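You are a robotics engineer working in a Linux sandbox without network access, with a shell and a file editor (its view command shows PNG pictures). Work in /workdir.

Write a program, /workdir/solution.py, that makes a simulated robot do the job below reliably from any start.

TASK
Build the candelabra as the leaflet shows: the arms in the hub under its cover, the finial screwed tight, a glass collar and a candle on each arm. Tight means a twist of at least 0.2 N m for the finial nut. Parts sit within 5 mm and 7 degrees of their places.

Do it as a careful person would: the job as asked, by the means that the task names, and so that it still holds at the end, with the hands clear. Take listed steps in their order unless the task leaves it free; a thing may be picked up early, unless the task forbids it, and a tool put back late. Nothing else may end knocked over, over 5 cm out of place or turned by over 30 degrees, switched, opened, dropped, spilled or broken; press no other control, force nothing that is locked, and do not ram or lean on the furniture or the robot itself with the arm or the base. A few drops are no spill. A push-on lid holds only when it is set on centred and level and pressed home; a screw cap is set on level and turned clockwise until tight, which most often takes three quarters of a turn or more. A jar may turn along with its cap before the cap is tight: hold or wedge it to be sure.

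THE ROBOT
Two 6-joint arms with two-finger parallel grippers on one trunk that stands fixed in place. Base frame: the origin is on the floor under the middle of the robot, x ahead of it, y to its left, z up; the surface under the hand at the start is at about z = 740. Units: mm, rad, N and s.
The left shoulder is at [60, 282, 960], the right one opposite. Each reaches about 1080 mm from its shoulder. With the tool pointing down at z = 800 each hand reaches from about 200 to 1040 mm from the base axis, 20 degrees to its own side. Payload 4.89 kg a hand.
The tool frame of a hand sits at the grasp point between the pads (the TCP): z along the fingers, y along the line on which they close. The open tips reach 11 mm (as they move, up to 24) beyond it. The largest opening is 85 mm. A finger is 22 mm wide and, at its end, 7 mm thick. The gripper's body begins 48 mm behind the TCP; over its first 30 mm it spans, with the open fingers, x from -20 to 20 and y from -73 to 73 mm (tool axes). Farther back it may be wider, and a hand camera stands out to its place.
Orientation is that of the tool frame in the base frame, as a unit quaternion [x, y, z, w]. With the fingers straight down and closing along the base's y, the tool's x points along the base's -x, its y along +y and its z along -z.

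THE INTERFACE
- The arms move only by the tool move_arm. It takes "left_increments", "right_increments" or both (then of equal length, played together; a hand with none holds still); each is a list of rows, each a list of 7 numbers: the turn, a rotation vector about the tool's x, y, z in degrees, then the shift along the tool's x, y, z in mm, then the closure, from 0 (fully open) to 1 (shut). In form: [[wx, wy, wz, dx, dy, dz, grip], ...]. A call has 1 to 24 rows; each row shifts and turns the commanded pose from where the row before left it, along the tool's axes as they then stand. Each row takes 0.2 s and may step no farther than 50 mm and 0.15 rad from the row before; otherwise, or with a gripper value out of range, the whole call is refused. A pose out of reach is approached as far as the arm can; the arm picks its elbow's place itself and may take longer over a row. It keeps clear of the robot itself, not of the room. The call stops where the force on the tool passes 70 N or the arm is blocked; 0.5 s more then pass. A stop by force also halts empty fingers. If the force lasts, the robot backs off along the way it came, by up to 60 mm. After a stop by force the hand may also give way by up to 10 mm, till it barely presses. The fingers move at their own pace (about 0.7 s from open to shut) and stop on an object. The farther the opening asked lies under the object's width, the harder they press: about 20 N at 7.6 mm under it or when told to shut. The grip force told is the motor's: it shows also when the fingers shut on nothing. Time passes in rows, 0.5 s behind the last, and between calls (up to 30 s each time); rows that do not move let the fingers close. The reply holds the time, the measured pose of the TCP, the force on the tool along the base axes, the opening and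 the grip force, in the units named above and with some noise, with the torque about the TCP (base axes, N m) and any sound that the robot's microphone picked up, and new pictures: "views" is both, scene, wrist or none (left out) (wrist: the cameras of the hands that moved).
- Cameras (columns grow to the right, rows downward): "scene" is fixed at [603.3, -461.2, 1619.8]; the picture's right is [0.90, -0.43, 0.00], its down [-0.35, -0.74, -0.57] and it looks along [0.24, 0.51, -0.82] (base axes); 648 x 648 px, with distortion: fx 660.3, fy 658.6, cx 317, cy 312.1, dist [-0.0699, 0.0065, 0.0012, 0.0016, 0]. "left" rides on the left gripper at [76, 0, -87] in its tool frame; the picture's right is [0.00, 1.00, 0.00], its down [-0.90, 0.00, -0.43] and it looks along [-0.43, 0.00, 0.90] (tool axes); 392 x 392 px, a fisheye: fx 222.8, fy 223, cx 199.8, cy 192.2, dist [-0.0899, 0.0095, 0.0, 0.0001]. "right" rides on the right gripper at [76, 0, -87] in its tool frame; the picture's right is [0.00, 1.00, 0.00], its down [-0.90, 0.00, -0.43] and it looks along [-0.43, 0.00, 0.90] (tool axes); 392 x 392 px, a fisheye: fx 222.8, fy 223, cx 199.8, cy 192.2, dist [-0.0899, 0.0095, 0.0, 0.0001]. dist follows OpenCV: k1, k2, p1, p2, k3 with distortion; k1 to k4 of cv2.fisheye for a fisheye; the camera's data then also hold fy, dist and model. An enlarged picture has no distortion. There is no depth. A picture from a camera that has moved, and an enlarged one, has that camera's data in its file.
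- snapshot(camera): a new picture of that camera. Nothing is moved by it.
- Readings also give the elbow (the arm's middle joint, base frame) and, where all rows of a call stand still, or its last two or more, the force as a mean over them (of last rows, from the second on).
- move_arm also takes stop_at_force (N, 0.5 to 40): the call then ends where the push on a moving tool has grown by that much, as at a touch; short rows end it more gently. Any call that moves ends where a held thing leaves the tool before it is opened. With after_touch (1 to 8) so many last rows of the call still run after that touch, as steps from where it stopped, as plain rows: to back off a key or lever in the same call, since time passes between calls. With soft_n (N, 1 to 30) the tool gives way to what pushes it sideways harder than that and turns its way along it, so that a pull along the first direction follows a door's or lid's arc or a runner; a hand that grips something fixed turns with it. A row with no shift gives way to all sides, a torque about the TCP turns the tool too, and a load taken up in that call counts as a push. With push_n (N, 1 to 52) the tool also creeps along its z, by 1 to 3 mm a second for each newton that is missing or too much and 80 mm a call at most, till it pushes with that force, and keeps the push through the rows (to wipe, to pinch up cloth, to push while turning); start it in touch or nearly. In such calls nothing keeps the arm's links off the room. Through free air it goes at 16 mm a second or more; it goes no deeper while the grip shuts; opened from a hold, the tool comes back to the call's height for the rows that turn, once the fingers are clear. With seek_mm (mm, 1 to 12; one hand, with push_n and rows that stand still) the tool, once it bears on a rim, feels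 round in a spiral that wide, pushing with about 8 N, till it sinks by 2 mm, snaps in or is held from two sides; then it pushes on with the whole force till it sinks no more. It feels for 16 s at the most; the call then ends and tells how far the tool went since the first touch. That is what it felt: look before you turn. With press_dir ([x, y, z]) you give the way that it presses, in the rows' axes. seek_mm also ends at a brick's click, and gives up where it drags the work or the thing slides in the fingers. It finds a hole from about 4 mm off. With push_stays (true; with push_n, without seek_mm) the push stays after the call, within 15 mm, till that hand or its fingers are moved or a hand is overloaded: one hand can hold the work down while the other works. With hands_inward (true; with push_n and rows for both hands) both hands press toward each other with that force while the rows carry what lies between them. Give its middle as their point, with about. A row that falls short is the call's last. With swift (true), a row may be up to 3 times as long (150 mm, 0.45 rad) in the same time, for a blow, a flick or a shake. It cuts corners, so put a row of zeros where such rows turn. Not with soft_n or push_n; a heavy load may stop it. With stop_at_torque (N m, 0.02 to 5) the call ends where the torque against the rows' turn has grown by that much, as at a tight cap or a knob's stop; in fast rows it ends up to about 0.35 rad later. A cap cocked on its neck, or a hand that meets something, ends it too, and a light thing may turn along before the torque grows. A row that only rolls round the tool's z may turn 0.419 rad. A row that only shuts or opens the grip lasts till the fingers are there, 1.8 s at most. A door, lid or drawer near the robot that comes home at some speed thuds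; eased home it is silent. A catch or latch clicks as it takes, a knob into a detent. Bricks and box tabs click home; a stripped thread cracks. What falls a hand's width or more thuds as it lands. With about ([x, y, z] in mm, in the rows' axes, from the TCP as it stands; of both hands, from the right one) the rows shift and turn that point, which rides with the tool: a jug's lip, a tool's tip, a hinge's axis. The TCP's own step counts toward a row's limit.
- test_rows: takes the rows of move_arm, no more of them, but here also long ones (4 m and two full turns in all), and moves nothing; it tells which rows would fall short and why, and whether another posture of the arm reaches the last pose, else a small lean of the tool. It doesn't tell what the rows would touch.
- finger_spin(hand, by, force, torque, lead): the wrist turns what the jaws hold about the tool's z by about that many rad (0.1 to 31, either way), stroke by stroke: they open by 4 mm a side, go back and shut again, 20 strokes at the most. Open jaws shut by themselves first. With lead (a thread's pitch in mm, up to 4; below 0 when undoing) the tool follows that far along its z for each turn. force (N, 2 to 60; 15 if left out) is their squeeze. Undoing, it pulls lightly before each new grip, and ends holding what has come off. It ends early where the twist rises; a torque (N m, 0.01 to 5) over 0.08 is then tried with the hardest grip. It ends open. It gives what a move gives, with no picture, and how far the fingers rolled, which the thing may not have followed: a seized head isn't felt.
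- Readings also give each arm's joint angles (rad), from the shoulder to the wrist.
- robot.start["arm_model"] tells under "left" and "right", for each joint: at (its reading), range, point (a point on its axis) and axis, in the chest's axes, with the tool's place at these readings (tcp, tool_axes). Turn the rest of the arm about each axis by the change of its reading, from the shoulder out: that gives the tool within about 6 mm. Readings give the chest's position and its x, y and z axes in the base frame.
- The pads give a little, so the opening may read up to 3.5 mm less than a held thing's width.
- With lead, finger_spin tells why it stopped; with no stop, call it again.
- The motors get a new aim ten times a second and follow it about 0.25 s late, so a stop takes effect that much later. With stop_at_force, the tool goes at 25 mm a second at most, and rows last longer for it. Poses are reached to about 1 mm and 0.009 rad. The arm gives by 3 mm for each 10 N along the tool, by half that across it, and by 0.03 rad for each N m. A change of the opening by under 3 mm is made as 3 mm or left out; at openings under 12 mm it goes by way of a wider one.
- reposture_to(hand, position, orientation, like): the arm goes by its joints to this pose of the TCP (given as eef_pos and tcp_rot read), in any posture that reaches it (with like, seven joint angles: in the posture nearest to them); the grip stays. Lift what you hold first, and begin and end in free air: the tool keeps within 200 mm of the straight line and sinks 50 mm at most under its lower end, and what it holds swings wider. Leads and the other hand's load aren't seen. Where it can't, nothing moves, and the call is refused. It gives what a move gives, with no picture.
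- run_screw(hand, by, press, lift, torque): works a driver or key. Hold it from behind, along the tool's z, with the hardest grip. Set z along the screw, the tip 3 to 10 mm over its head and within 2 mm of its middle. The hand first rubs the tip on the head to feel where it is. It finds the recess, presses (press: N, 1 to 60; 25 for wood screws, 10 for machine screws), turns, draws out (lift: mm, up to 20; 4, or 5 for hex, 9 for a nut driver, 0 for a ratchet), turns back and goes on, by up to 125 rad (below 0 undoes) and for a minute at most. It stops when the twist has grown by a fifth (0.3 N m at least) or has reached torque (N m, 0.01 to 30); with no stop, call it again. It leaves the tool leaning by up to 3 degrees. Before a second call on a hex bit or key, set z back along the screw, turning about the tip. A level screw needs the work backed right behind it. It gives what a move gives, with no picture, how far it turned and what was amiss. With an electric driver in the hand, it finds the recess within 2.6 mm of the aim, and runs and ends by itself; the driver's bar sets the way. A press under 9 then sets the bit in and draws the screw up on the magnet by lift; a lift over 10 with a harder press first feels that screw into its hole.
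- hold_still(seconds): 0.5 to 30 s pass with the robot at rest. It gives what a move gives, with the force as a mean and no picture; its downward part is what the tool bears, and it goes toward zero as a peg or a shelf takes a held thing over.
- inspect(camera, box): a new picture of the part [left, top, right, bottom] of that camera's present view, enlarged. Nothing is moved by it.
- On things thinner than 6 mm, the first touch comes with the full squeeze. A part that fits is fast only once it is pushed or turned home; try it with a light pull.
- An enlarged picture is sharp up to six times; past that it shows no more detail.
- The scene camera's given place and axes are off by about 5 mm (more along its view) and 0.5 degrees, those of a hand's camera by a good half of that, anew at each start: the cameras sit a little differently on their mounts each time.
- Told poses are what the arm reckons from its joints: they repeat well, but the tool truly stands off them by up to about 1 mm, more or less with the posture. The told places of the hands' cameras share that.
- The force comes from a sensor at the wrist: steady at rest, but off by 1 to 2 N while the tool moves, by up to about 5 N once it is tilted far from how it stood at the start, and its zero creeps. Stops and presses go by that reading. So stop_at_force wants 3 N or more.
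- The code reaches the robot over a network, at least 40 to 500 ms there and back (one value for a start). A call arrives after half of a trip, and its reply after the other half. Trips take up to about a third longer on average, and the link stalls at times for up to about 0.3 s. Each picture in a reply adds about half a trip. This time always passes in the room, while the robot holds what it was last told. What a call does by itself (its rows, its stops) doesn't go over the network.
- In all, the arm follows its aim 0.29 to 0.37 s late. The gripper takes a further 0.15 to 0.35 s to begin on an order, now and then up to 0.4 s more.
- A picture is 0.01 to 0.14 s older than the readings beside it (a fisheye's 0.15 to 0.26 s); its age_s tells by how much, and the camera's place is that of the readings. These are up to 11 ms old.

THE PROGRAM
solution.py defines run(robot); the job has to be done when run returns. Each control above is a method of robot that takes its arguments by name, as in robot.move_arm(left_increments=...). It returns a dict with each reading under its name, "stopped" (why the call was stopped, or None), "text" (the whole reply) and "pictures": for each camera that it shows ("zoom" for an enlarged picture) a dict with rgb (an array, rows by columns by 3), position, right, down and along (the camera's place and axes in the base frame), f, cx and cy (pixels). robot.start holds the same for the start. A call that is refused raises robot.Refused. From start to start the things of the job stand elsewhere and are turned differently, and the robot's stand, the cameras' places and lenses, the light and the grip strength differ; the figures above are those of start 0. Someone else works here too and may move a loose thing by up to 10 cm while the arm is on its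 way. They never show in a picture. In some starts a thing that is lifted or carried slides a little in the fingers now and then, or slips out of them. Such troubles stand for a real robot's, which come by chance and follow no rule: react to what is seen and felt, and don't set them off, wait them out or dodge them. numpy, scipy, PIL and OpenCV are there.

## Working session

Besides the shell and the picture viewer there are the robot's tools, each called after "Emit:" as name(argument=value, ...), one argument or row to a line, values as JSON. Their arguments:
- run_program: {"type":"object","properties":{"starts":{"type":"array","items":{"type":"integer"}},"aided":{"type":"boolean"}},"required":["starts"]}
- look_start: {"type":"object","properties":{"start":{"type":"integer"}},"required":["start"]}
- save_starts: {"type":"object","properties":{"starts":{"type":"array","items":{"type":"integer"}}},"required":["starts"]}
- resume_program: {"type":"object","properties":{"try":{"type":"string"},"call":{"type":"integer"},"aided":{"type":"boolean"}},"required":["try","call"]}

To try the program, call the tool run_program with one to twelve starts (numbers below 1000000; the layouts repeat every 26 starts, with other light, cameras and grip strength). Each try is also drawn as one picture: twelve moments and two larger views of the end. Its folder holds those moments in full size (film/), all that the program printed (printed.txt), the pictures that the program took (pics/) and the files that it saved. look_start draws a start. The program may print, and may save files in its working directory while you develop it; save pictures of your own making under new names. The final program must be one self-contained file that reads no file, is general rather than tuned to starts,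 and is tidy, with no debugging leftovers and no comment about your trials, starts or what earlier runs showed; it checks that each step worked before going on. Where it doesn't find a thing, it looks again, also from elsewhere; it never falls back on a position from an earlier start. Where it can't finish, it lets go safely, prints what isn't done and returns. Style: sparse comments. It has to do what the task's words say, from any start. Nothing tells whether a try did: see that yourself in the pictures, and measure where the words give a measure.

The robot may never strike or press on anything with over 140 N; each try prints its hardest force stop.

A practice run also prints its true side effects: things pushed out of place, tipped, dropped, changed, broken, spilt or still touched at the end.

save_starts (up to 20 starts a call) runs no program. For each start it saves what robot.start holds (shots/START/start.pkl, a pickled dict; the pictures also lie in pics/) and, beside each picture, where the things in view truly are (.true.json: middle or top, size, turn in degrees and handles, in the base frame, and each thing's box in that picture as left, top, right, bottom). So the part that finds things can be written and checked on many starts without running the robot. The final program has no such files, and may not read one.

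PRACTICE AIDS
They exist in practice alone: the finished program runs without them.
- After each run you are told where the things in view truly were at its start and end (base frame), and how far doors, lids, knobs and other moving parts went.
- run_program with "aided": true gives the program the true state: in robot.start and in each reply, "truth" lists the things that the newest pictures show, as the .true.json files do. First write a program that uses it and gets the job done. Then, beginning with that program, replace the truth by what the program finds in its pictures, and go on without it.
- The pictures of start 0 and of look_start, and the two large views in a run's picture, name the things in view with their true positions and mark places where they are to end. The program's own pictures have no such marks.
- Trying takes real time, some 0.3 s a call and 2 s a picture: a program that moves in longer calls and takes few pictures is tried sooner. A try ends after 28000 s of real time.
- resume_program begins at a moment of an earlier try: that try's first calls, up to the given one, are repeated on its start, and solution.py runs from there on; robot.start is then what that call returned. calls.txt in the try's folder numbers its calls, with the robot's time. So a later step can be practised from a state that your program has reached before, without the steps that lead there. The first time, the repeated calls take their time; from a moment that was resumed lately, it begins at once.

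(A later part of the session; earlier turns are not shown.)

View /workdir/m1.png

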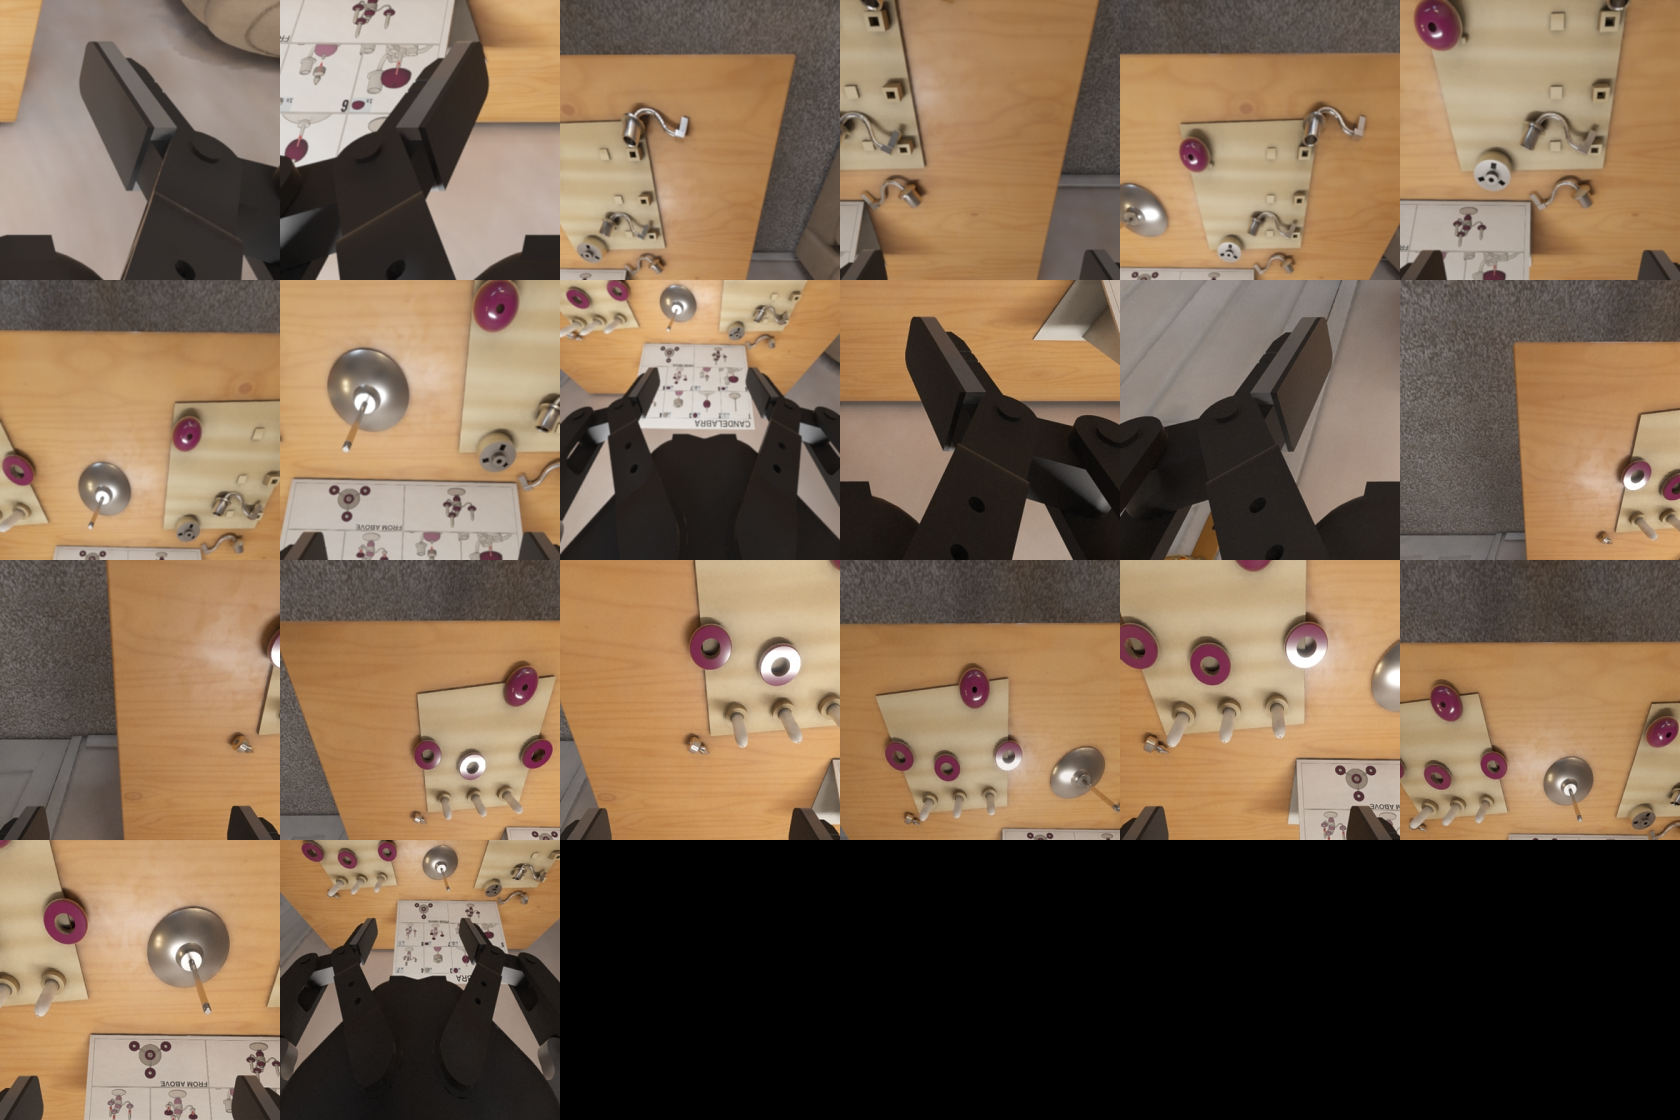

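```bash
cd /workdir; ls; ls dev runs; wc -l dev/*.py
```

```text
dev
m1.png
m2.png
pics
runs
shots
show_truth.py
solution.py
start0
dev:
a_geom.py
b_shapes.py
base.py
c_parts.py
d_vision.py
exp1.py
exp2.py
exp3.py
exp4.py
exp5.py
exp6.py
exp7.py
mont.py
old_parts.py
rect.py
tools.py

runs:
002_start0
003_start0
004_start0
005_start0
006_start0
007_start0
008_start0
009_start0
009_start2
009_start4
  138 dev/a_geom.py
  175 dev/b_shapes.py
   49 dev/base.py
  154 dev/c_parts.py
  151 dev/d_vision.py
   13 dev/exp1.py
   23 dev/exp2.py
   41 dev/exp3.py
   24 dev/exp4.py
   23 dev/exp5.py
   18 dev/exp6.py
   17 dev/exp7.py
   12 dev/mont.py
   40 dev/old_parts.py
   22 dev/rect.py
   19 dev/tools.py
  919 total
```

```bash
cd /workdir/dev; cat a_geom.py b_shapes.py
```

```text
import copy
import functools
import itertools

import numpy as np
import cv2
from scipy import ndimage
from scipy.interpolate import CubicSpline
from scipy.spatial.transform import Rotation

HANDS = ('left', 'right')
OTHER = {'left': 'right', 'right': 'left'}
EX, EY, EZ = np.eye(3)
DOWN = np.diag([-1.0, 1.0, -1.0])
TABLE = 740.0
BOARD = 748.0


# ---------------------------------------------------------------- geometry

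def norm(v):
    return np.linalg.norm(v, axis=-1)


def unit(v):
    v = np.asarray(v, float)
    return v / np.maximum(norm(v), 1e-9)[..., None]


def rot(axis, degrees):
    v = np.radians(np.asarray(degrees, float))[..., None] * np.asarray(axis, float)
    return Rotation.from_rotvec(v.reshape(-1, 3)).as_matrix().reshape(v.shape[:-1] + (3, 3))


def pose(R=np.eye(3), p=(0, 0, 0)):
    R, p = np.asarray(R, float), np.asarray(p, float)
    T = np.zeros(np.broadcast_shapes(R.shape[:-2], p.shape[:-1]) + (4, 4))
    T[..., :3, :3], T[..., :3, 3], T[..., 3, 3] = R, p, 1
    return T


def inv(T):
    Rt = np.swapaxes(T[..., :3, :3], -1, -2)
    return pose(Rt, -(Rt @ T[..., :3, 3:])[..., 0])


def apply(T, P):
    P = np.asarray(P, float)
    if P.ndim == 1:
        return T[..., :3, :3] @ P + T[..., :3, 3]
    return P @ np.swapaxes(T[..., :3, :3], -1, -2) + T[..., None, :3, 3]


def moved(T, d):
    return pose(T[..., :3, :3], T[..., :3, 3] + d)


def turned(T, v, about):
    R = Rotation.from_rotvec(v).as_matrix()
    return pose(R, about - R @ about) @ T


def turn_between(A, B):
    return Rotation.from_matrix(B[:3, :3] @ A[:3, :3].T).as_rotvec()


def swing(a, b):
    c = np.cross(a, b)
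    return unit(c) * np.arctan2(norm(c), np.dot(a, b))


def angle(a, b):
    return np.degrees(np.arccos(np.clip(np.sum(unit(a) * unit(b), -1), -1, 1)))


def heading(v):
    return np.degrees(np.arctan2(v[..., 1], v[..., 0]))


def level(degrees):
    return rot(EZ, degrees) @ EX


def line(A, B, step=40.0, turn=0.14):
    v, d = turn_between(A, B), B[:3, 3] - A[:3, 3]
    n = max(1, int(np.ceil(max(norm(d) / step, norm(v) / turn))))
    s = np.arange(1, n + 1)[:, None] / n
    return pose(Rotation.from_rotvec(s * v).as_matrix() @ A[:3, :3], A[:3, 3] + s * d)


def lattice(*axes):
    return np.stack(np.meshgrid(*axes, indexing='ij'), -1).reshape(-1, len(axes)).astype(float)


class Chain:
    """Kinematics of one arm, in the elbow-up posture that it starts in."""
    UPPER, FORE, ASIDE, WRIST, TOOL = 425.0, 392.0, 135.0, 100.0, 242.0

    def __init__(self, hand, start):
        model = start['arm_model'][hand]
        self.side = 1 if hand == 'left' else -1
        self.base = np.add(start['chest position'], model['point'][0])
        self.limits = np.degrees(np.delete(model['range'], 2, 0))

    def forward(self, q):
        s = self.side
        q1, q2, q3, q4, q5, q6 = np.moveaxis(q, -1, 0)
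        plane = rot(EZ, -s * q1)
        elbow = self.UPPER * rot(EY, q2) @ EZ
        wrist = elbow + self.FORE * rot(EY, q2 + q3) @ EZ
        pitch = rot(EY, q2 + q3 - q4)
        knuckle = wrist - s * self.ASIDE * EY
        links = np.stack([elbow, wrist, knuckle, knuckle + self.WRIST * pitch @ EX], -2)
        links = links @ np.swapaxes(plane, -1, -2) + self.base
        R = plane @ pitch @ rot(EX, s * (q5 - 90)) @ rot(EZ, s * q6) @ DOWN
        return pose(R, links[..., 3, :] + self.TOOL * R[..., 2]), links

    def inverse(self, T):
        """Joint angles in degrees, and the slack: under 0 the pose is out of reach, from 1 on it is easy."""
        s, R = self.side, T[..., :3, :3]
        w = T[..., :3, 3] - self.TOOL * R[..., 2] - self.base
        r = np.sqrt(np.maximum(w[..., 0] ** 2 + w[..., 1] ** 2 - self.ASIDE ** 2, 1))
        yaw = heading(w) + np.degrees(np.arctan2(s * self.ASIDE, r))
        R = rot(EZ, -yaw) @ R
        bend = np.degrees(np.arcsin(np.clip(R[..., 1, 2], -1, 1)))
        pitch = np.degrees(np.arctan2(-R[..., 0, 2], -R[..., 2, 2]))
        roll = heading((rot(EX, -bend) @ rot(EY, -pitch) @ R @ DOWN)[..., 0])
        x = r - self.WRIST * np.cos(np.radians(pitch))
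        z = w[..., 2] + self.WRIST * np.sin(np.radians(pitch))
        span = np.hypot(x, z)
        fold = np.arccos(np.clip((span ** 2 - self.UPPER ** 2 - self.FORE ** 2) / (2 * self.UPPER * self.FORE), -1, 1))
        lift = np.arctan2(x, z) - np.arctan2(self.FORE * np.sin(fold), self.UPPER + self.FORE * np.cos(fold))
        lift, fold = np.degrees(lift), np.degrees(fold)
        q = np.stack([-s * yaw, lift, fold, lift + fold - pitch, 90 + s * bend, s * roll], -1)
        room = np.minimum(q - self.limits[:, 0], self.limits[:, 1] - q).min(-1)
        slack = np.min([(self.UPPER + self.FORE - 10 - span) / 50, (span - 300) / 50, (room - 4) / 20,
                        (68 - np.abs(bend)) / 25, (110 - np.abs(pitch)) / 10], 0)
        return q, slack


# ---------------------------------------------------------------- shapes

def resample(points, step):
    points = np.asarray(points, float)
    s = np.r_[0, np.cumsum(norm(np.diff(points, axis=0)))]
    t = np.linspace(0, s[-1], max(2, int(round(s[-1] / step)) + 1))
    return np.stack([np.interp(t, s, c) for c in points.T], -1)


def box_distance(P, centre, half):
    d = np.abs(P - centre) - half
    return norm(np.maximum(d, 0)) + np.minimum(d.max(-1), 0)


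class Field:
    """Signed distance to a filled polygon or a curve in a plane, as a table."""

    def __init__(self, points, filled, cell=0.25):
        self.cell, self.low = cell, points.min(0) - 12
        size = np.ceil((points.max(0) + 12 - self.low) / cell).astype(int)
        mask = np.zeros(size, np.uint8)
        corners = [np.round((points - self.low)[:, ::-1] / cell * 16).astype(np.int32)]
        if filled:
            cv2.fillPoly(mask, corners, 1, shift=4)
        else:
            cv2.polylines(mask, corners, False, 1, shift=4)
        self.table = (ndimage.distance_transform_edt(mask == 0) - ndimage.distance_transform_edt(mask) + mask) * cell

    def __call__(self, a, b):
        i, j = (a - self.low[0]) / self.cell + 0.5, (b - self.low[1]) / self.cell + 0.5
        ci, cj = np.clip(i, 0, self.table.shape[0] - 1), np.clip(j, 0, self.table.shape[1] - 1)
        return np.hypot(self.table[ci.astype(int), cj.astype(int)], self.cell * np.hypot(i - ci, j - cj)) * \
            np.sign(self.table[ci.astype(int), cj.astype(int)] + 1e-9)


class Shape:
    """A rigid thing: its distance field, points on its skin, and the edges that it shows from a given eye."""

    def __init__(self, name, step=2.0):
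        self.name, self.step = name, step
        self.solids, self.skins, self.pairs, self.creases, self.glimpses = [], [], [], [], {}

    def patch(self, P, N):
        both = np.concatenate([P, N], -1)
        self.pairs.append(np.stack([both, np.roll(both, 1, 1)], -2).reshape(-1, 2, 6))
        self.pairs.append(np.stack([both[:-1], both[1:]], -2).reshape(-1, 2, 6))

    def crease(self, P, tangent, first, second, weight):
        self.creases.append(np.concatenate(
            [*np.broadcast_arrays(P, tangent, first, second), np.full((len(P), 1), weight)], -1))

    def lathe(self, profile, at=(0, 0, 0)):
        """The profile runs anticlockwise in (radius, height); a third number weighs that corner's edge."""
        C = np.array([p[:2] for p in profile], float)
        sides = unit(np.diff(C, axis=0))
        faces = sides[:, ::-1] * [1, -1]

        def spin(rz, count):
            a = np.arange(count) * 2 * np.pi / count
            return np.stack(np.broadcast_arrays(rz[..., :1] * np.cos(a), rz[..., :1] * np.sin(a), rz[..., 1:]), -1)

        def count_for(radius):
            return max(12, int(2 * np.pi * radius / self.step))

        for i, face in enumerate(faces):
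            rz = resample(C[i:i + 2], self.step)
            rz, count = (rz[1:] + rz[:-1]) / 2, count_for(C[i:i + 2, 0].max())
            outer = face[0] > -0.01
            if outer:
                self.skins.append(spin(rz, count).reshape(-1, 3) + at)
            if outer and face[0] > 0.01:
                self.patch(spin(rz, max(count, 36)) + at, spin(np.tile(face, (len(rz), 1)), max(count, 36)))
            if i and C[i, 0] > 0:
                count, before = count_for(C[i, 0]), faces[i - 1]
                ring = spin(C[i], count)
                weight = profile[i][2] if len(profile[i]) > 2 else float(angle(before, face) > 25)
                self.crease(ring + at, unit(np.cross(EZ, ring)), spin(before, count), spin(face, count), weight)
        field = Field(np.r_[C, C[::-1] * [-1, 1]], True)
        self.solids.append(lambda P: field(np.hypot(P[..., 0] - at[0], P[..., 1] - at[1]), P[..., 2] - at[2]))
        return self

    def tube(self, curve, radius):
        C = resample(curve, self.step)
        side = unit(np.gradient(C, axis=0)) @ [[0, 0, 1], [-1, 0, 0]]
        a = np.arange(18)[:, None] * np.pi / 9
        N = side[:, None] * np.cos(a) + EY * np.sin(a)
        P = (C @ [[1, 0, 0], [0, 0, 1]])[:, None] + radius * N
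        self.patch(P, N)
        self.skins.append(P.reshape(-1, 3))
        field = Field(curve, False)
        self.solids.append(lambda Q: np.hypot(field(Q[..., 0], Q[..., 2]), Q[..., 1]) - radius)
        return self

    def prism(self, corners, top, up=EZ, weight=1.0, hole=False):
        """Edges of a flat polygon that runs anticlockwise about `up`, and of the walls that go `top` down from it."""
        corners = np.asarray(corners, float)
        sides = unit(np.roll(corners, -1, 0) - corners)
        walls = np.cross(sides, up) * (-1 if hole else 1)
        for i, corner in enumerate(corners):
            P = resample([corner, corners[(i + 1) % len(corners)]], self.step)
            P = (P[1:] + P[:-1]) / 2
            self.crease(P, sides[i], up, walls[i], weight)
            if top:
                self.crease(P - top * up, sides[i], -up, walls[i], weight)
                P = resample([corner, corner - top * up], self.step)
                self.crease((P[1:] + P[:-1]) / 2, up, walls[i - 1], walls[i], weight)
        return self

    def box(self, low, high, weight=1.0):
        (x0, y0, z0), (x1, y1, z1) = low, high
        self.prism([(x0, y0, z1), (x1, y0, z1), (x1, y1, z1), (x0, y1, z1)], z1 - z0, weight=weight)
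        centre, half = np.add(low, high) / 2, np.subtract(high, low) / 2
        P = lattice(*[resample([[a], [b]], self.step)[:, 0] for a, b in zip(low, high)])
        self.skins.append(P[box_distance(P, centre, half) > -0.01])
        self.solids.append(lambda Q: box_distance(Q, centre, half))
        return self

    def finish(self, **facts):
        self.__dict__.update(facts)
        skin = np.concatenate(self.skins)
        self.skin = skin[np.unique(np.round(skin / (2 * self.step)), axis=0, return_index=True)[1]]
        self.middle = (skin.min(0) + skin.max(0)) / 2
        self.reach = norm(skin - self.middle).max()
        self.pairs = np.concatenate(self.pairs) if self.pairs else np.zeros((0, 2, 6))
        self.offsets = np.sum(self.pairs[..., :3] * self.pairs[..., 3:], -1)
        self.normals = np.ascontiguousarray(self.pairs[..., 3:].reshape(-1, 3))
        self.creases = np.concatenate(self.creases)
        self.strides = np.cumsum(np.minimum(1.2 + 0.15 * np.arange(40), 3.5))
        self.strides = self.strides[self.strides < 2 * self.reach, None]
        return self

    def distance(self, P):
        return np.min([solid(P) for solid in self.solids], 0)

    def covers(self, eye, P):
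        ray, gap = unit(eye - P), self.middle - P
        nearest = np.sum(gap * ray, -1)
        hit = (np.sum(gap * gap, -1) - nearest ** 2 < self.reach ** 2) & (nearest > -self.reach)
        if hit.any():
            steps = np.maximum(nearest[hit] - self.reach, 1.0) + np.arange(0, min(2 * self.reach, 170), 2.5)[:, None]
            hit[hit] = self.distance(P[hit] + steps[..., None] * ray[hit]).min(0) < -0.1
        return hit

    def glimpse(self, direction):
        key = tuple(np.round(direction * 8).astype(int))
        if key not in self.glimpses:
            self.glimpses[key] = self.edges(self.middle + 500 * unit(key), max(3.0, self.reach / 11))[:3]
        return self.glimpses[key]

    def edges(self, eye, spacing=None):
        """Edge points seen from the eye, the normals of their planes of sight, weights, and which are outlines."""
        g = (self.normals @ eye).reshape(-1, 2) - self.offsets
        cross = g[:, 0] * g[:, 1] < 0
        s = (g[cross, :1] / (g[cross, :1] - g[cross, 1:]))
        rim = self.pairs[cross, 0] * (1 - s) + self.pairs[cross, 1] * s
        C = self.creases
        sight = unit(eye - C[:, :3])
        first, second = np.sum(C[:, 6:9] * sight, -1), np.sum(C[:, 9:12] * sight, -1)
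        outline = first * second < 0
        across = np.cross(C[:, 3:6], sight)
        keep = (outline | ((first > 0) & (C[:, 12] > 0))) & (norm(across) > 0.25)
        across = unit(across[keep])
        across *= np.sign(np.sum(across * (C[keep, 6:9] + C[keep, 9:12]), -1) + 1e-9)[:, None]
        P, N = np.r_[rim[:, :3], C[keep, :3]], np.r_[unit(rim[:, 3:]), across]
        weight = np.r_[np.full(len(rim), 0.7), np.where(outline[keep], np.maximum(C[keep, 12], 0.7), C[keep, 12])]
        outline = np.r_[np.ones(len(rim), bool), outline[keep]]
        if spacing:
            cell = np.round(P / spacing) @ [1, 1e3, 1e6]
            pick = np.unique(cell, return_index=True)[1]
            P, N, weight, outline = P[pick], N[pick], weight[pick], outline[pick]
        ray = P + self.strides[:, None] * unit(eye - P)
        seen = (self.distance(ray).min(0) > -0.3) & (self.distance(P + 0.4 * N * outline[:, None]) > -0.3)
        return P[seen], N[seen], weight[seen], outline[seen]
```

```bash
cd /workdir/dev; cat c_parts.py d_vision.py
```

```text
# ---------------------------------------------------------------- the kit

SEAT, BEAD_HEIGHT, HUB_TOP, HUB_HEIGHT, COVER_HEIGHT, ROD_TOP = 40.0, 46.0, 29.7, 41.0, 22.0, 162.0
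SOCKET_RADIUS, PEG, CUP, PAN, CUP_FLOOR, CUP_RIM = 19.1, 25.5, 80.0, 10.8, 16.0, 38.8


def opening_of(x, y, z):
    return np.array([(-1, -1, 0), (1, -1, 0), (1, 1, 0), (-1, 1, 0)]) * [5.25, 4.25, 0] + [x, y, z]


def attitudes(tilts, turns):
    return np.array([rot(EZ, turn) @ rot(EX, tilt) for tilt in tilts for turn in turns])


def around(step):
    return np.arange(0, 360, step)


def make_kit():
    flat, tipped = attitudes([0], [0]), attitudes([14], around(60))
    over = np.r_[attitudes([180], [0]), attitudes([166], around(60))]
    foot = Shape('foot', 3.0).lathe([(0, 0), (60, 0), (60, 5.8), (48, 10.5, 0), (36, 15.5, 0), (19.9, 21.6, 1), (8.5, 27, 0),
                                     (14, SEAT - 1, 0), (14, SEAT), (4, SEAT, 0.5), (4, ROD_TOP - 1, 0.5),
                                     (3.2, ROD_TOP, 1.5), (0, ROD_TOP)]).finish(rests=flat)
    belly = [(25.9 * np.cos(a), 23 + 25.9 * np.sin(a), 0) for a in np.linspace(-1.093, 1.093, 9)]
    bead = Shape('bead').lathe([(4.5, 1.5, 2), (6.1, 0, 2), *belly, (4.5, BEAD_HEIGHT, 2), (4.5, 1.5)])
    bead.finish(rests=np.concatenate([attitudes([t], around(360 / max(1, round(22 * np.sin(np.radians(t))))))
                                      for t in range(0, 181, 15)]))
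    hub = Shape('hub').lathe([(4.5, 1.5), (6.1, 0), (27.5, 0, 0.5), (29, 1.5, 0.5), (29, HUB_TOP), (10, HUB_TOP, 0.5),
                              (10, HUB_HEIGHT), (4.5, HUB_HEIGHT), (4.5, 1.5)])
    for turn in around(120):
        hub.prism(opening_of(SOCKET_RADIUS, 0, HUB_TOP) @ rot(EZ, turn).T, 0, weight=2.0, hole=True)
    spins = rot(EZ, np.arange(0, 120, 15))
    hub.finish(rests=np.r_[(np.r_[flat, tipped][:, None] @ spins).reshape(-1, 3, 3), attitudes([90], around(15)),
                           attitudes([158], around(30)), over])
    knots = [(9, 5), (18, 4.85), (28, 0.5), (38, -10.2), (50, -19), (64, -21), (73, -17), (81, 0)]
    arm = Shape('arm').box((-5, -4, -PEG), (5, 4, 0)).box((-5, -5.75, 0), (10.4, 5.75, 10.45))
    arm.tube(CubicSpline(np.arange(8), knots)(np.linspace(0, 7, 80)), 3.85)
    arm.lathe([(0, -0.4), (4.5, -0.4, 0.5), (18, 7.75, 0.7), (18, PAN), (12.5, PAN, 0.5), (12.5, CUP_RIM), (10.9, CUP_RIM),
               (9.6, CUP_RIM - 1.2, 0.5), (9.6, CUP_FLOOR, 0.3), (0, CUP_FLOOR)], (CUP, 0, 0))
    arm.finish(rests=attitudes([0, 25, -25, 52, -52, 86, -86, 103, -103, 135, -135, 180], around(6)))
    cover = Shape('cover').lathe([(4.6, 1.5), (6.2, 0), (27, 0), (27.3, 5), (26.2, 11), (22.3, 16.5, 0), (18.3, 20.5, 0),
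                                  (11, COVER_HEIGHT, 0), (4.6, COVER_HEIGHT, 2), (4.6, 1.5)])
    cover.finish(rests=np.r_[flat, tipped, over, attitudes([35, 90, 145], around(20))])
    collar = Shape('collar').lathe([(13.45, 1.5), (15, 0), (19, 0, 0), (24.4, 3, 0), (28.1, 8, 0), (29, 14, 0), (27.2, 20),
                                    (13.45, 20), (13.45, 1.5)])
    collar.finish(rests=np.r_[flat, tipped, over, attitudes([35, 90, 145], around(20))])
    finial = Shape('finial', 1.5).lathe([(0, 12), (3.8, 12, 0.3), (3.8, 1), (5.4, 0), (10.8, 0, 0), (13.8, 2.25), (13.8, 15.4),
                                         (5.15, 21.3, 0.7), (8.05, 28.5), (1.6, 42), (0, 42)])
    finial.finish(rests=np.r_[flat, tipped, attitudes([72, 90, 112], around(10))])
    candle = Shape('candle').lathe([(0, 0), (8, 0), (9, 1), (9.3, 75.7), (7.1, 87.85, 0), (2.1, 94), (0, 94)])
    candle.finish(rests=np.r_[flat, attitudes([70, 90, 108], around(6))])

    facing = attitudes([0], np.arange(-120, -59, 2))
    rack = Shape('rack', 4.0).box((-120, -125, 0), (120, 125, 8))
    for y in (-80, 0, 80):
        rack.box((-108.5, y - 9, 8), (-87.5, y + 9, 29), 0.5).box((-47, y - 8, 8), (-31, y + 8, 13), 0.5)
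        rack.prism(opening_of(-98, y, 29), 0, hole=True)
    rack.lathe([(0, 8), (4, 8), (4, 18), (2.5, 19), (0, 19)], (76, -67, 0)).finish(rests=facing)
    tray = Shape('tray', 4.0).box((-120, -125, 0), (120, 125, 8))
    for x in (-75, 0, 75):
        tray.lathe([(11, 8), (17.5, 8), (17.5, 24), (11, 24), (11, 8)], (x, 85, 0))
    tray.finish(rests=facing)
    slope = unit([0, -260, 151])
    sheet = np.array([(-210, 0, 5), (210, 0, 5), (210, 151, 265), (-210, 151, 265)], float)
    leaflet = Shape('leaflet', 8.0).prism(sheet, 0, slope)
    leaflet.skins.append(sheet)
    leaflet.solids.append(lambda P: np.maximum(box_distance(P, (0, 96, 132), (210, 97, 133)), (P - sheet[0]) @ slope))
    leaflet.finish(rests=attitudes([0], np.arange(-110, -69, 1.0)))
    leaflet.reach += 30
    return {s.name: s for s in (foot, bead, hub, arm, cover, collar, finial, candle, rack, tray, leaflet)}


# ---------------------------------------------------------------- the hand

MOUNT = pose(np.array([(0, 1, 0), unit([-0.9028, 0, -0.43]), unit([-0.43, 0, 0.9028])]).T, (76, 0, -87))


def fingertip(opening):
    return np.sqrt(57.15 ** 2 - (opening / 2 - 4.5) ** 2) - 32.2


def pad_shape(opening):
    tip, corner, half, length = fingertip(opening) - 0.5, 4.3, 11.2, 37.5
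    a = np.linspace(0, np.pi / 2, 4)
    end = np.c_[half - corner + corner * np.cos(a), tip - corner + corner * np.sin(a)]
    outline = np.r_[[(half, tip - length)], end, end[::-1] * [-1, 1], [(-half, tip - length)]]
    shape = Shape('pads', 1.5)
    for side in (1, -1):
        y = side * (opening / 2 + 0.4)
        face = np.insert(outline, 1, y, 1)
        shape.prism(face[::side], 6.4, -side * EY)
        shape.crease(resample([(half, y + side * 1.3, tip - length), (half, y + side * 1.3, tip - corner)], 1.5), EZ, EX, EX, 1.0)
        shape.skins.append(face)
        shape.solids.append(lambda P, c=(0, y + side * 3.2, tip - length / 2 - 1): box_distance(P, c, (half, 3.2, length / 2 - 1)))
    return shape.finish()


class Gripper:
    """The hand at one opening, as boxes in the tool frame; each skin point has the room that it wants."""

    def __init__(self, opening):
        w, tip = opening / 2, fingertip(opening)
        boxes = []

        def bar(a, b, wide, thick, room):
            a, b = np.array(a, float), np.array(b, float)
            along = unit(b - a)
            side = EX if abs(along[0]) < 0.5 else EY
            boxes.append((pose(np.c_[side, np.cross(along, side), along], (a + b) / 2), (wide / 2, thick / 2, norm(b - a) / 2), room))

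        crank = np.radians(-4 + 44 * (1 - opening / 85))
        for s in (1, -1):
            elbow = (0, s * (31 + 33 * np.cos(crank)), -90 + 33 * np.sin(crank))
            bar((0, s * (w + 3.4), tip - 37.5), (0, s * (w + 3.4), tip), 22, 6.8, 0)
            bar((0, s * (w + 10), tip - 42), (0, s * (w + 10), tip - 6.5), 22, 6.5, 0)
            bar((0, s * (w + 8), tip - 40), (0, s * 13, -90), 36, 12, 2)
            bar((0, s * (w + 6), tip - 45), (0, s * (w + 33), tip - 51), 26, 13, 2)
            bar((0, s * (w + 26), tip - 48), elbow, 24, 14, 3)
            bar((0, s * 30, -88), elbow, 24, 16, 3)
        bar((0, 0, -48), (0, 0, -66), 32, 50, 1.5)
        bar((0, 0, -66), (0, 0, -100), 36, 82, 2)
        bar((0, 0, -95), (0, 0, -185), 72, 72, 4)
        bar((-44, 0, -82), (-44, 0, -129), 28, 92, 4)
        bar((90.5, 0, -117), (78, 0, -90.5), 30, 30, 4)
        bar((30, 0, -127), (80, 0, -108), 16, 12, 4)
        self.frames = np.array([b[0] for b in boxes])
        self.into, self.halves = inv(self.frames), np.array([b[1] for b in boxes])
        skins, rooms = [], []
        for frame, half, room in boxes:
            P = lattice(*[resample([[-h], [h]], 9 if room else 3.5)[:, 0] for h in half])
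            skins.append(apply(frame, P[box_distance(P, 0, np.array(half)) > -0.01]))
            rooms.append(np.full(len(skins[-1]), float(room)))
        skin, room = np.concatenate(skins), np.concatenate(rooms)
        outside = self.distance(skin) > -1
        self.skin, self.room = skin[outside], room[outside]
        self.middle, self.reach = np.array([0, 0, -80.0]), 135.0

    def distance(self, P):
        return box_distance(apply(self.into, P.reshape(-1, 3)), 0, self.halves[:, None]).min(0).reshape(P.shape[:-1])

    def covers(self, eye, P):
        start = apply(self.into, eye)[:, None]
        ray = apply(self.into, P) - start + 1e-9
        a, b = (-self.halves[:, None] - start) / ray, (self.halves[:, None] - start) / ray
        enter, leave = np.minimum(a, b).max(-1), np.maximum(a, b).min(-1)
        return ((enter < leave) & (enter > 0.1) & (enter < 0.992)).any(0)


@functools.lru_cache(None)
def gripper(opening):
    return Gripper(opening)


# ---------------------------------------------------------------- pictures

def edge_tensor(image):
    smooth = cv2.GaussianBlur(image, (0, 0), 0.7)
    gx, gy = cv2.Scharr(smooth, -1, 1, 0, scale=1 / 32), cv2.Scharr(smooth, -1, 0, 1, scale=1 / 32)
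    return cv2.GaussianBlur(np.stack([(gx * gx - gy * gy).mean(-1), (2 * gx * gy).mean(-1)], -1), (0, 0), 0.6)


def edge_strength(slope, faint):
    return slope ** 2 / (slope ** 2 + faint ** 2) * (1 + np.minimum(slope, 0.15) / 0.15) / 2


class View:
    """A pinhole picture with its edge maps. `screens` are the shapes, with their poses, that may hide things in it."""

    def __init__(self, picture, camera, screens=()):
        self.camera, self.screens = camera, list(screens)
        self.f, self.centre = picture['f'], np.array([picture['cx'], picture['cy']])
        self.rgb = picture['rgb']
        self.size = np.array(self.rgb.shape[1::-1])
        image = np.log(self.rgb.astype(np.float32) + 25)
        grey = image.mean(-1, keepdims=True)
        image = self.image = grey + 1.6 * (image - grey)
        self.levels = []
        for _ in range(4):
            self.levels.append(edge_tensor(image))
            image = cv2.pyrDown(image)
        self.faint = 0.012 + 2 * np.sqrt(np.percentile(norm(self.levels[0]), 20))

    def behind(self, screens):
        view = copy.copy(self)
        view.screens = self.screens + list(screens)
        return view

    @property
    def eye(self):
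        return self.camera[:3, 3]

    def project(self, P):
        q = (P - self.eye) @ self.camera[:3, :3]
        depth = np.maximum(q[..., 2], 1.0)
        return self.centre + self.f * q[..., :2] / depth[..., None], depth

    def rays(self, uv):
        uv = (np.asarray(uv, float) - self.centre) / self.f
        return np.concatenate([uv, np.ones(uv.shape[:-1] + (1,))], -1) @ self.camera[:3, :3].T

    def at_height(self, uv, z):
        rays = self.rays(uv)
        return self.eye + rays * (z - self.eye[2]) / rays[..., 2:]

    def shows(self, P, border=3):
        uv, _ = self.project(P)
        inside = ((uv > border) & (uv < self.size - 1 - border)).all(-1)
        for shape, T in self.screens:
            if inside.any():
                back = inv(T)
                inside[inside] = ~shape.covers(apply(back, self.eye), apply(back, P[inside]))
        return inside

    def edges(self, shape, T, spacing=None):
        P, N, weight, outline = shape.edges(apply(inv(T), self.eye), spacing)
        P, N = apply(T, P), N @ T[:3, :3].T
        seen = self.shows(P)
        return P[seen], N[seen], weight[seen], outline[seen], weight.sum()

    def search(self, P, N, width):
        """Offsets in mm along N of the picture's edges near the points, with their strengths."""
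        uv, depth = self.project(P)
        normal = N @ self.camera[:3, :3]
        stretch = norm(normal[:, :2])
        normal = normal[:, :2] / stretch[:, None]
        pixel = depth / self.f * stretch
        span = 2.5 * width / np.median(pixel)
        tier = int(np.clip(np.ceil(np.log2(span / 9)), 0, len(self.levels) - 1))
        count = int(max(span / 2 ** tier, 5)) + 1
        steps = np.arange(-count, count + 1)
        at = (uv[:, None] / 2 ** tier + steps[:, None] * normal[:, None]).astype(np.float32)
        tensor = cv2.remap(self.levels[tier], at, None, cv2.INTER_LINEAR)
        energy = norm(tensor) + 1e-12
        wanted = np.stack([normal[:, 0] ** 2 - normal[:, 1] ** 2, 2 * normal[:, 0] * normal[:, 1]], -1)
        agree = np.maximum(np.sum(tensor * wanted[:, None], -1) / energy, 0)[:, 1:-1]
        g = np.sqrt(energy)
        before, here, after = g[:, :-2], g[:, 1:-1], g[:, 2:]
        peak = (here >= before) & (here > after)
        shift = np.clip((before - after) / (2 * np.minimum(before - 2 * here + after, -1e-9)), -0.5, 0.5)
        strength = peak * agree ** 3 * edge_strength(here, self.faint)
        return (steps[1:-1] + shift) * (pixel * 2 ** tier)[:, None], strength, pixel


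def match(view, P, N, width):
    offset, strength, pixel = view.search(P, N, width)
    width = np.maximum(width, 0.8 * pixel)[:, None]
    pull = strength * np.exp(-0.5 * (offset / width) ** 2)
    best = pull.max(1)
    share = pull ** 3 + 1e-12
    return np.sum(share * offset, 1) / share.sum(1), best, pixel


def tie_point(local, normal, through, sigma):
    return np.r_[local, 1.0], np.r_[normal, -np.dot(normal, through)], sigma


def tie_axis(local, normal, degrees):
    return np.r_[local, 0.0], np.r_[normal, 0.0], np.radians(degrees)


def standing(degrees=0.1):
    return [tie_axis(EZ, EX, degrees), tie_axis(EZ, EY, degrees), tie_point(np.zeros(3), EZ, TABLE * EZ, 0.7)]


def fit(shape, T, views, widths=(3, 2, 1.3, 0.8, 0.5, 0.35), ties=(), spacing=None, rounds=2):
    """Aligns the shape's edges with the views. Each tie holds a point or direction of it to a plane."""
    for width in widths:
        seen = [(view, view.edges(shape, T, spacing)) for view in views]
        start = T
        for _ in range(rounds):
            middle = apply(T, shape.middle)
            H, b = np.diag([1 / 0.15 ** 2] * 3 + [1 / 5.0 ** 2] * 3), np.zeros(6)
            D = T @ inv(start)
            for view, (P, N, weight, _, _) in seen:
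                if len(P) < 5:
                    continue
                P, N = apply(D, P), N @ D[:3, :3].T
                offset, trust, pixel = match(view, P, N, width)
                J = np.c_[np.cross(P - middle, N), N]
                w = weight * trust / (0.15 + 0.25 * width ** 2 + 2 * pixel ** 2)
                H, b = H + (J.T * w) @ J, b + (J.T * w) @ offset
            for local, plane, sigma in ties:
                X = T @ local
                J = np.r_[np.cross(X[:3] - X[3] * middle, plane[:3]), X[3] * plane[:3]] / sigma
                H, b = H + np.outer(J, J), b - J * (plane @ X) / sigma
            step = np.linalg.solve(H, b)
            T = moved(turned(T, step[:3], middle), step[3:])
    return T


def support(shape, T, views, width=0.5):
    """How well the views bear the pose out, from 0 to 1, and how many whole views' worth of it they show."""
    found = total = shown = 0.0
    for view in views:
        P, N, weight, _, whole = view.edges(shape, T)
        if len(P) >= 5:
            trust = match(view, P, N, width)[1]
            chance = (match(view, P + 5 * width * N, N, width)[1] + match(view, P - 5 * width * N, N, width)[1]) / 2
            found += weight @ (trust - 0.5 * chance)
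            total += weight.sum()
            shown += weight.sum() / whole
    return (found / total if total else 0.0), shown
```

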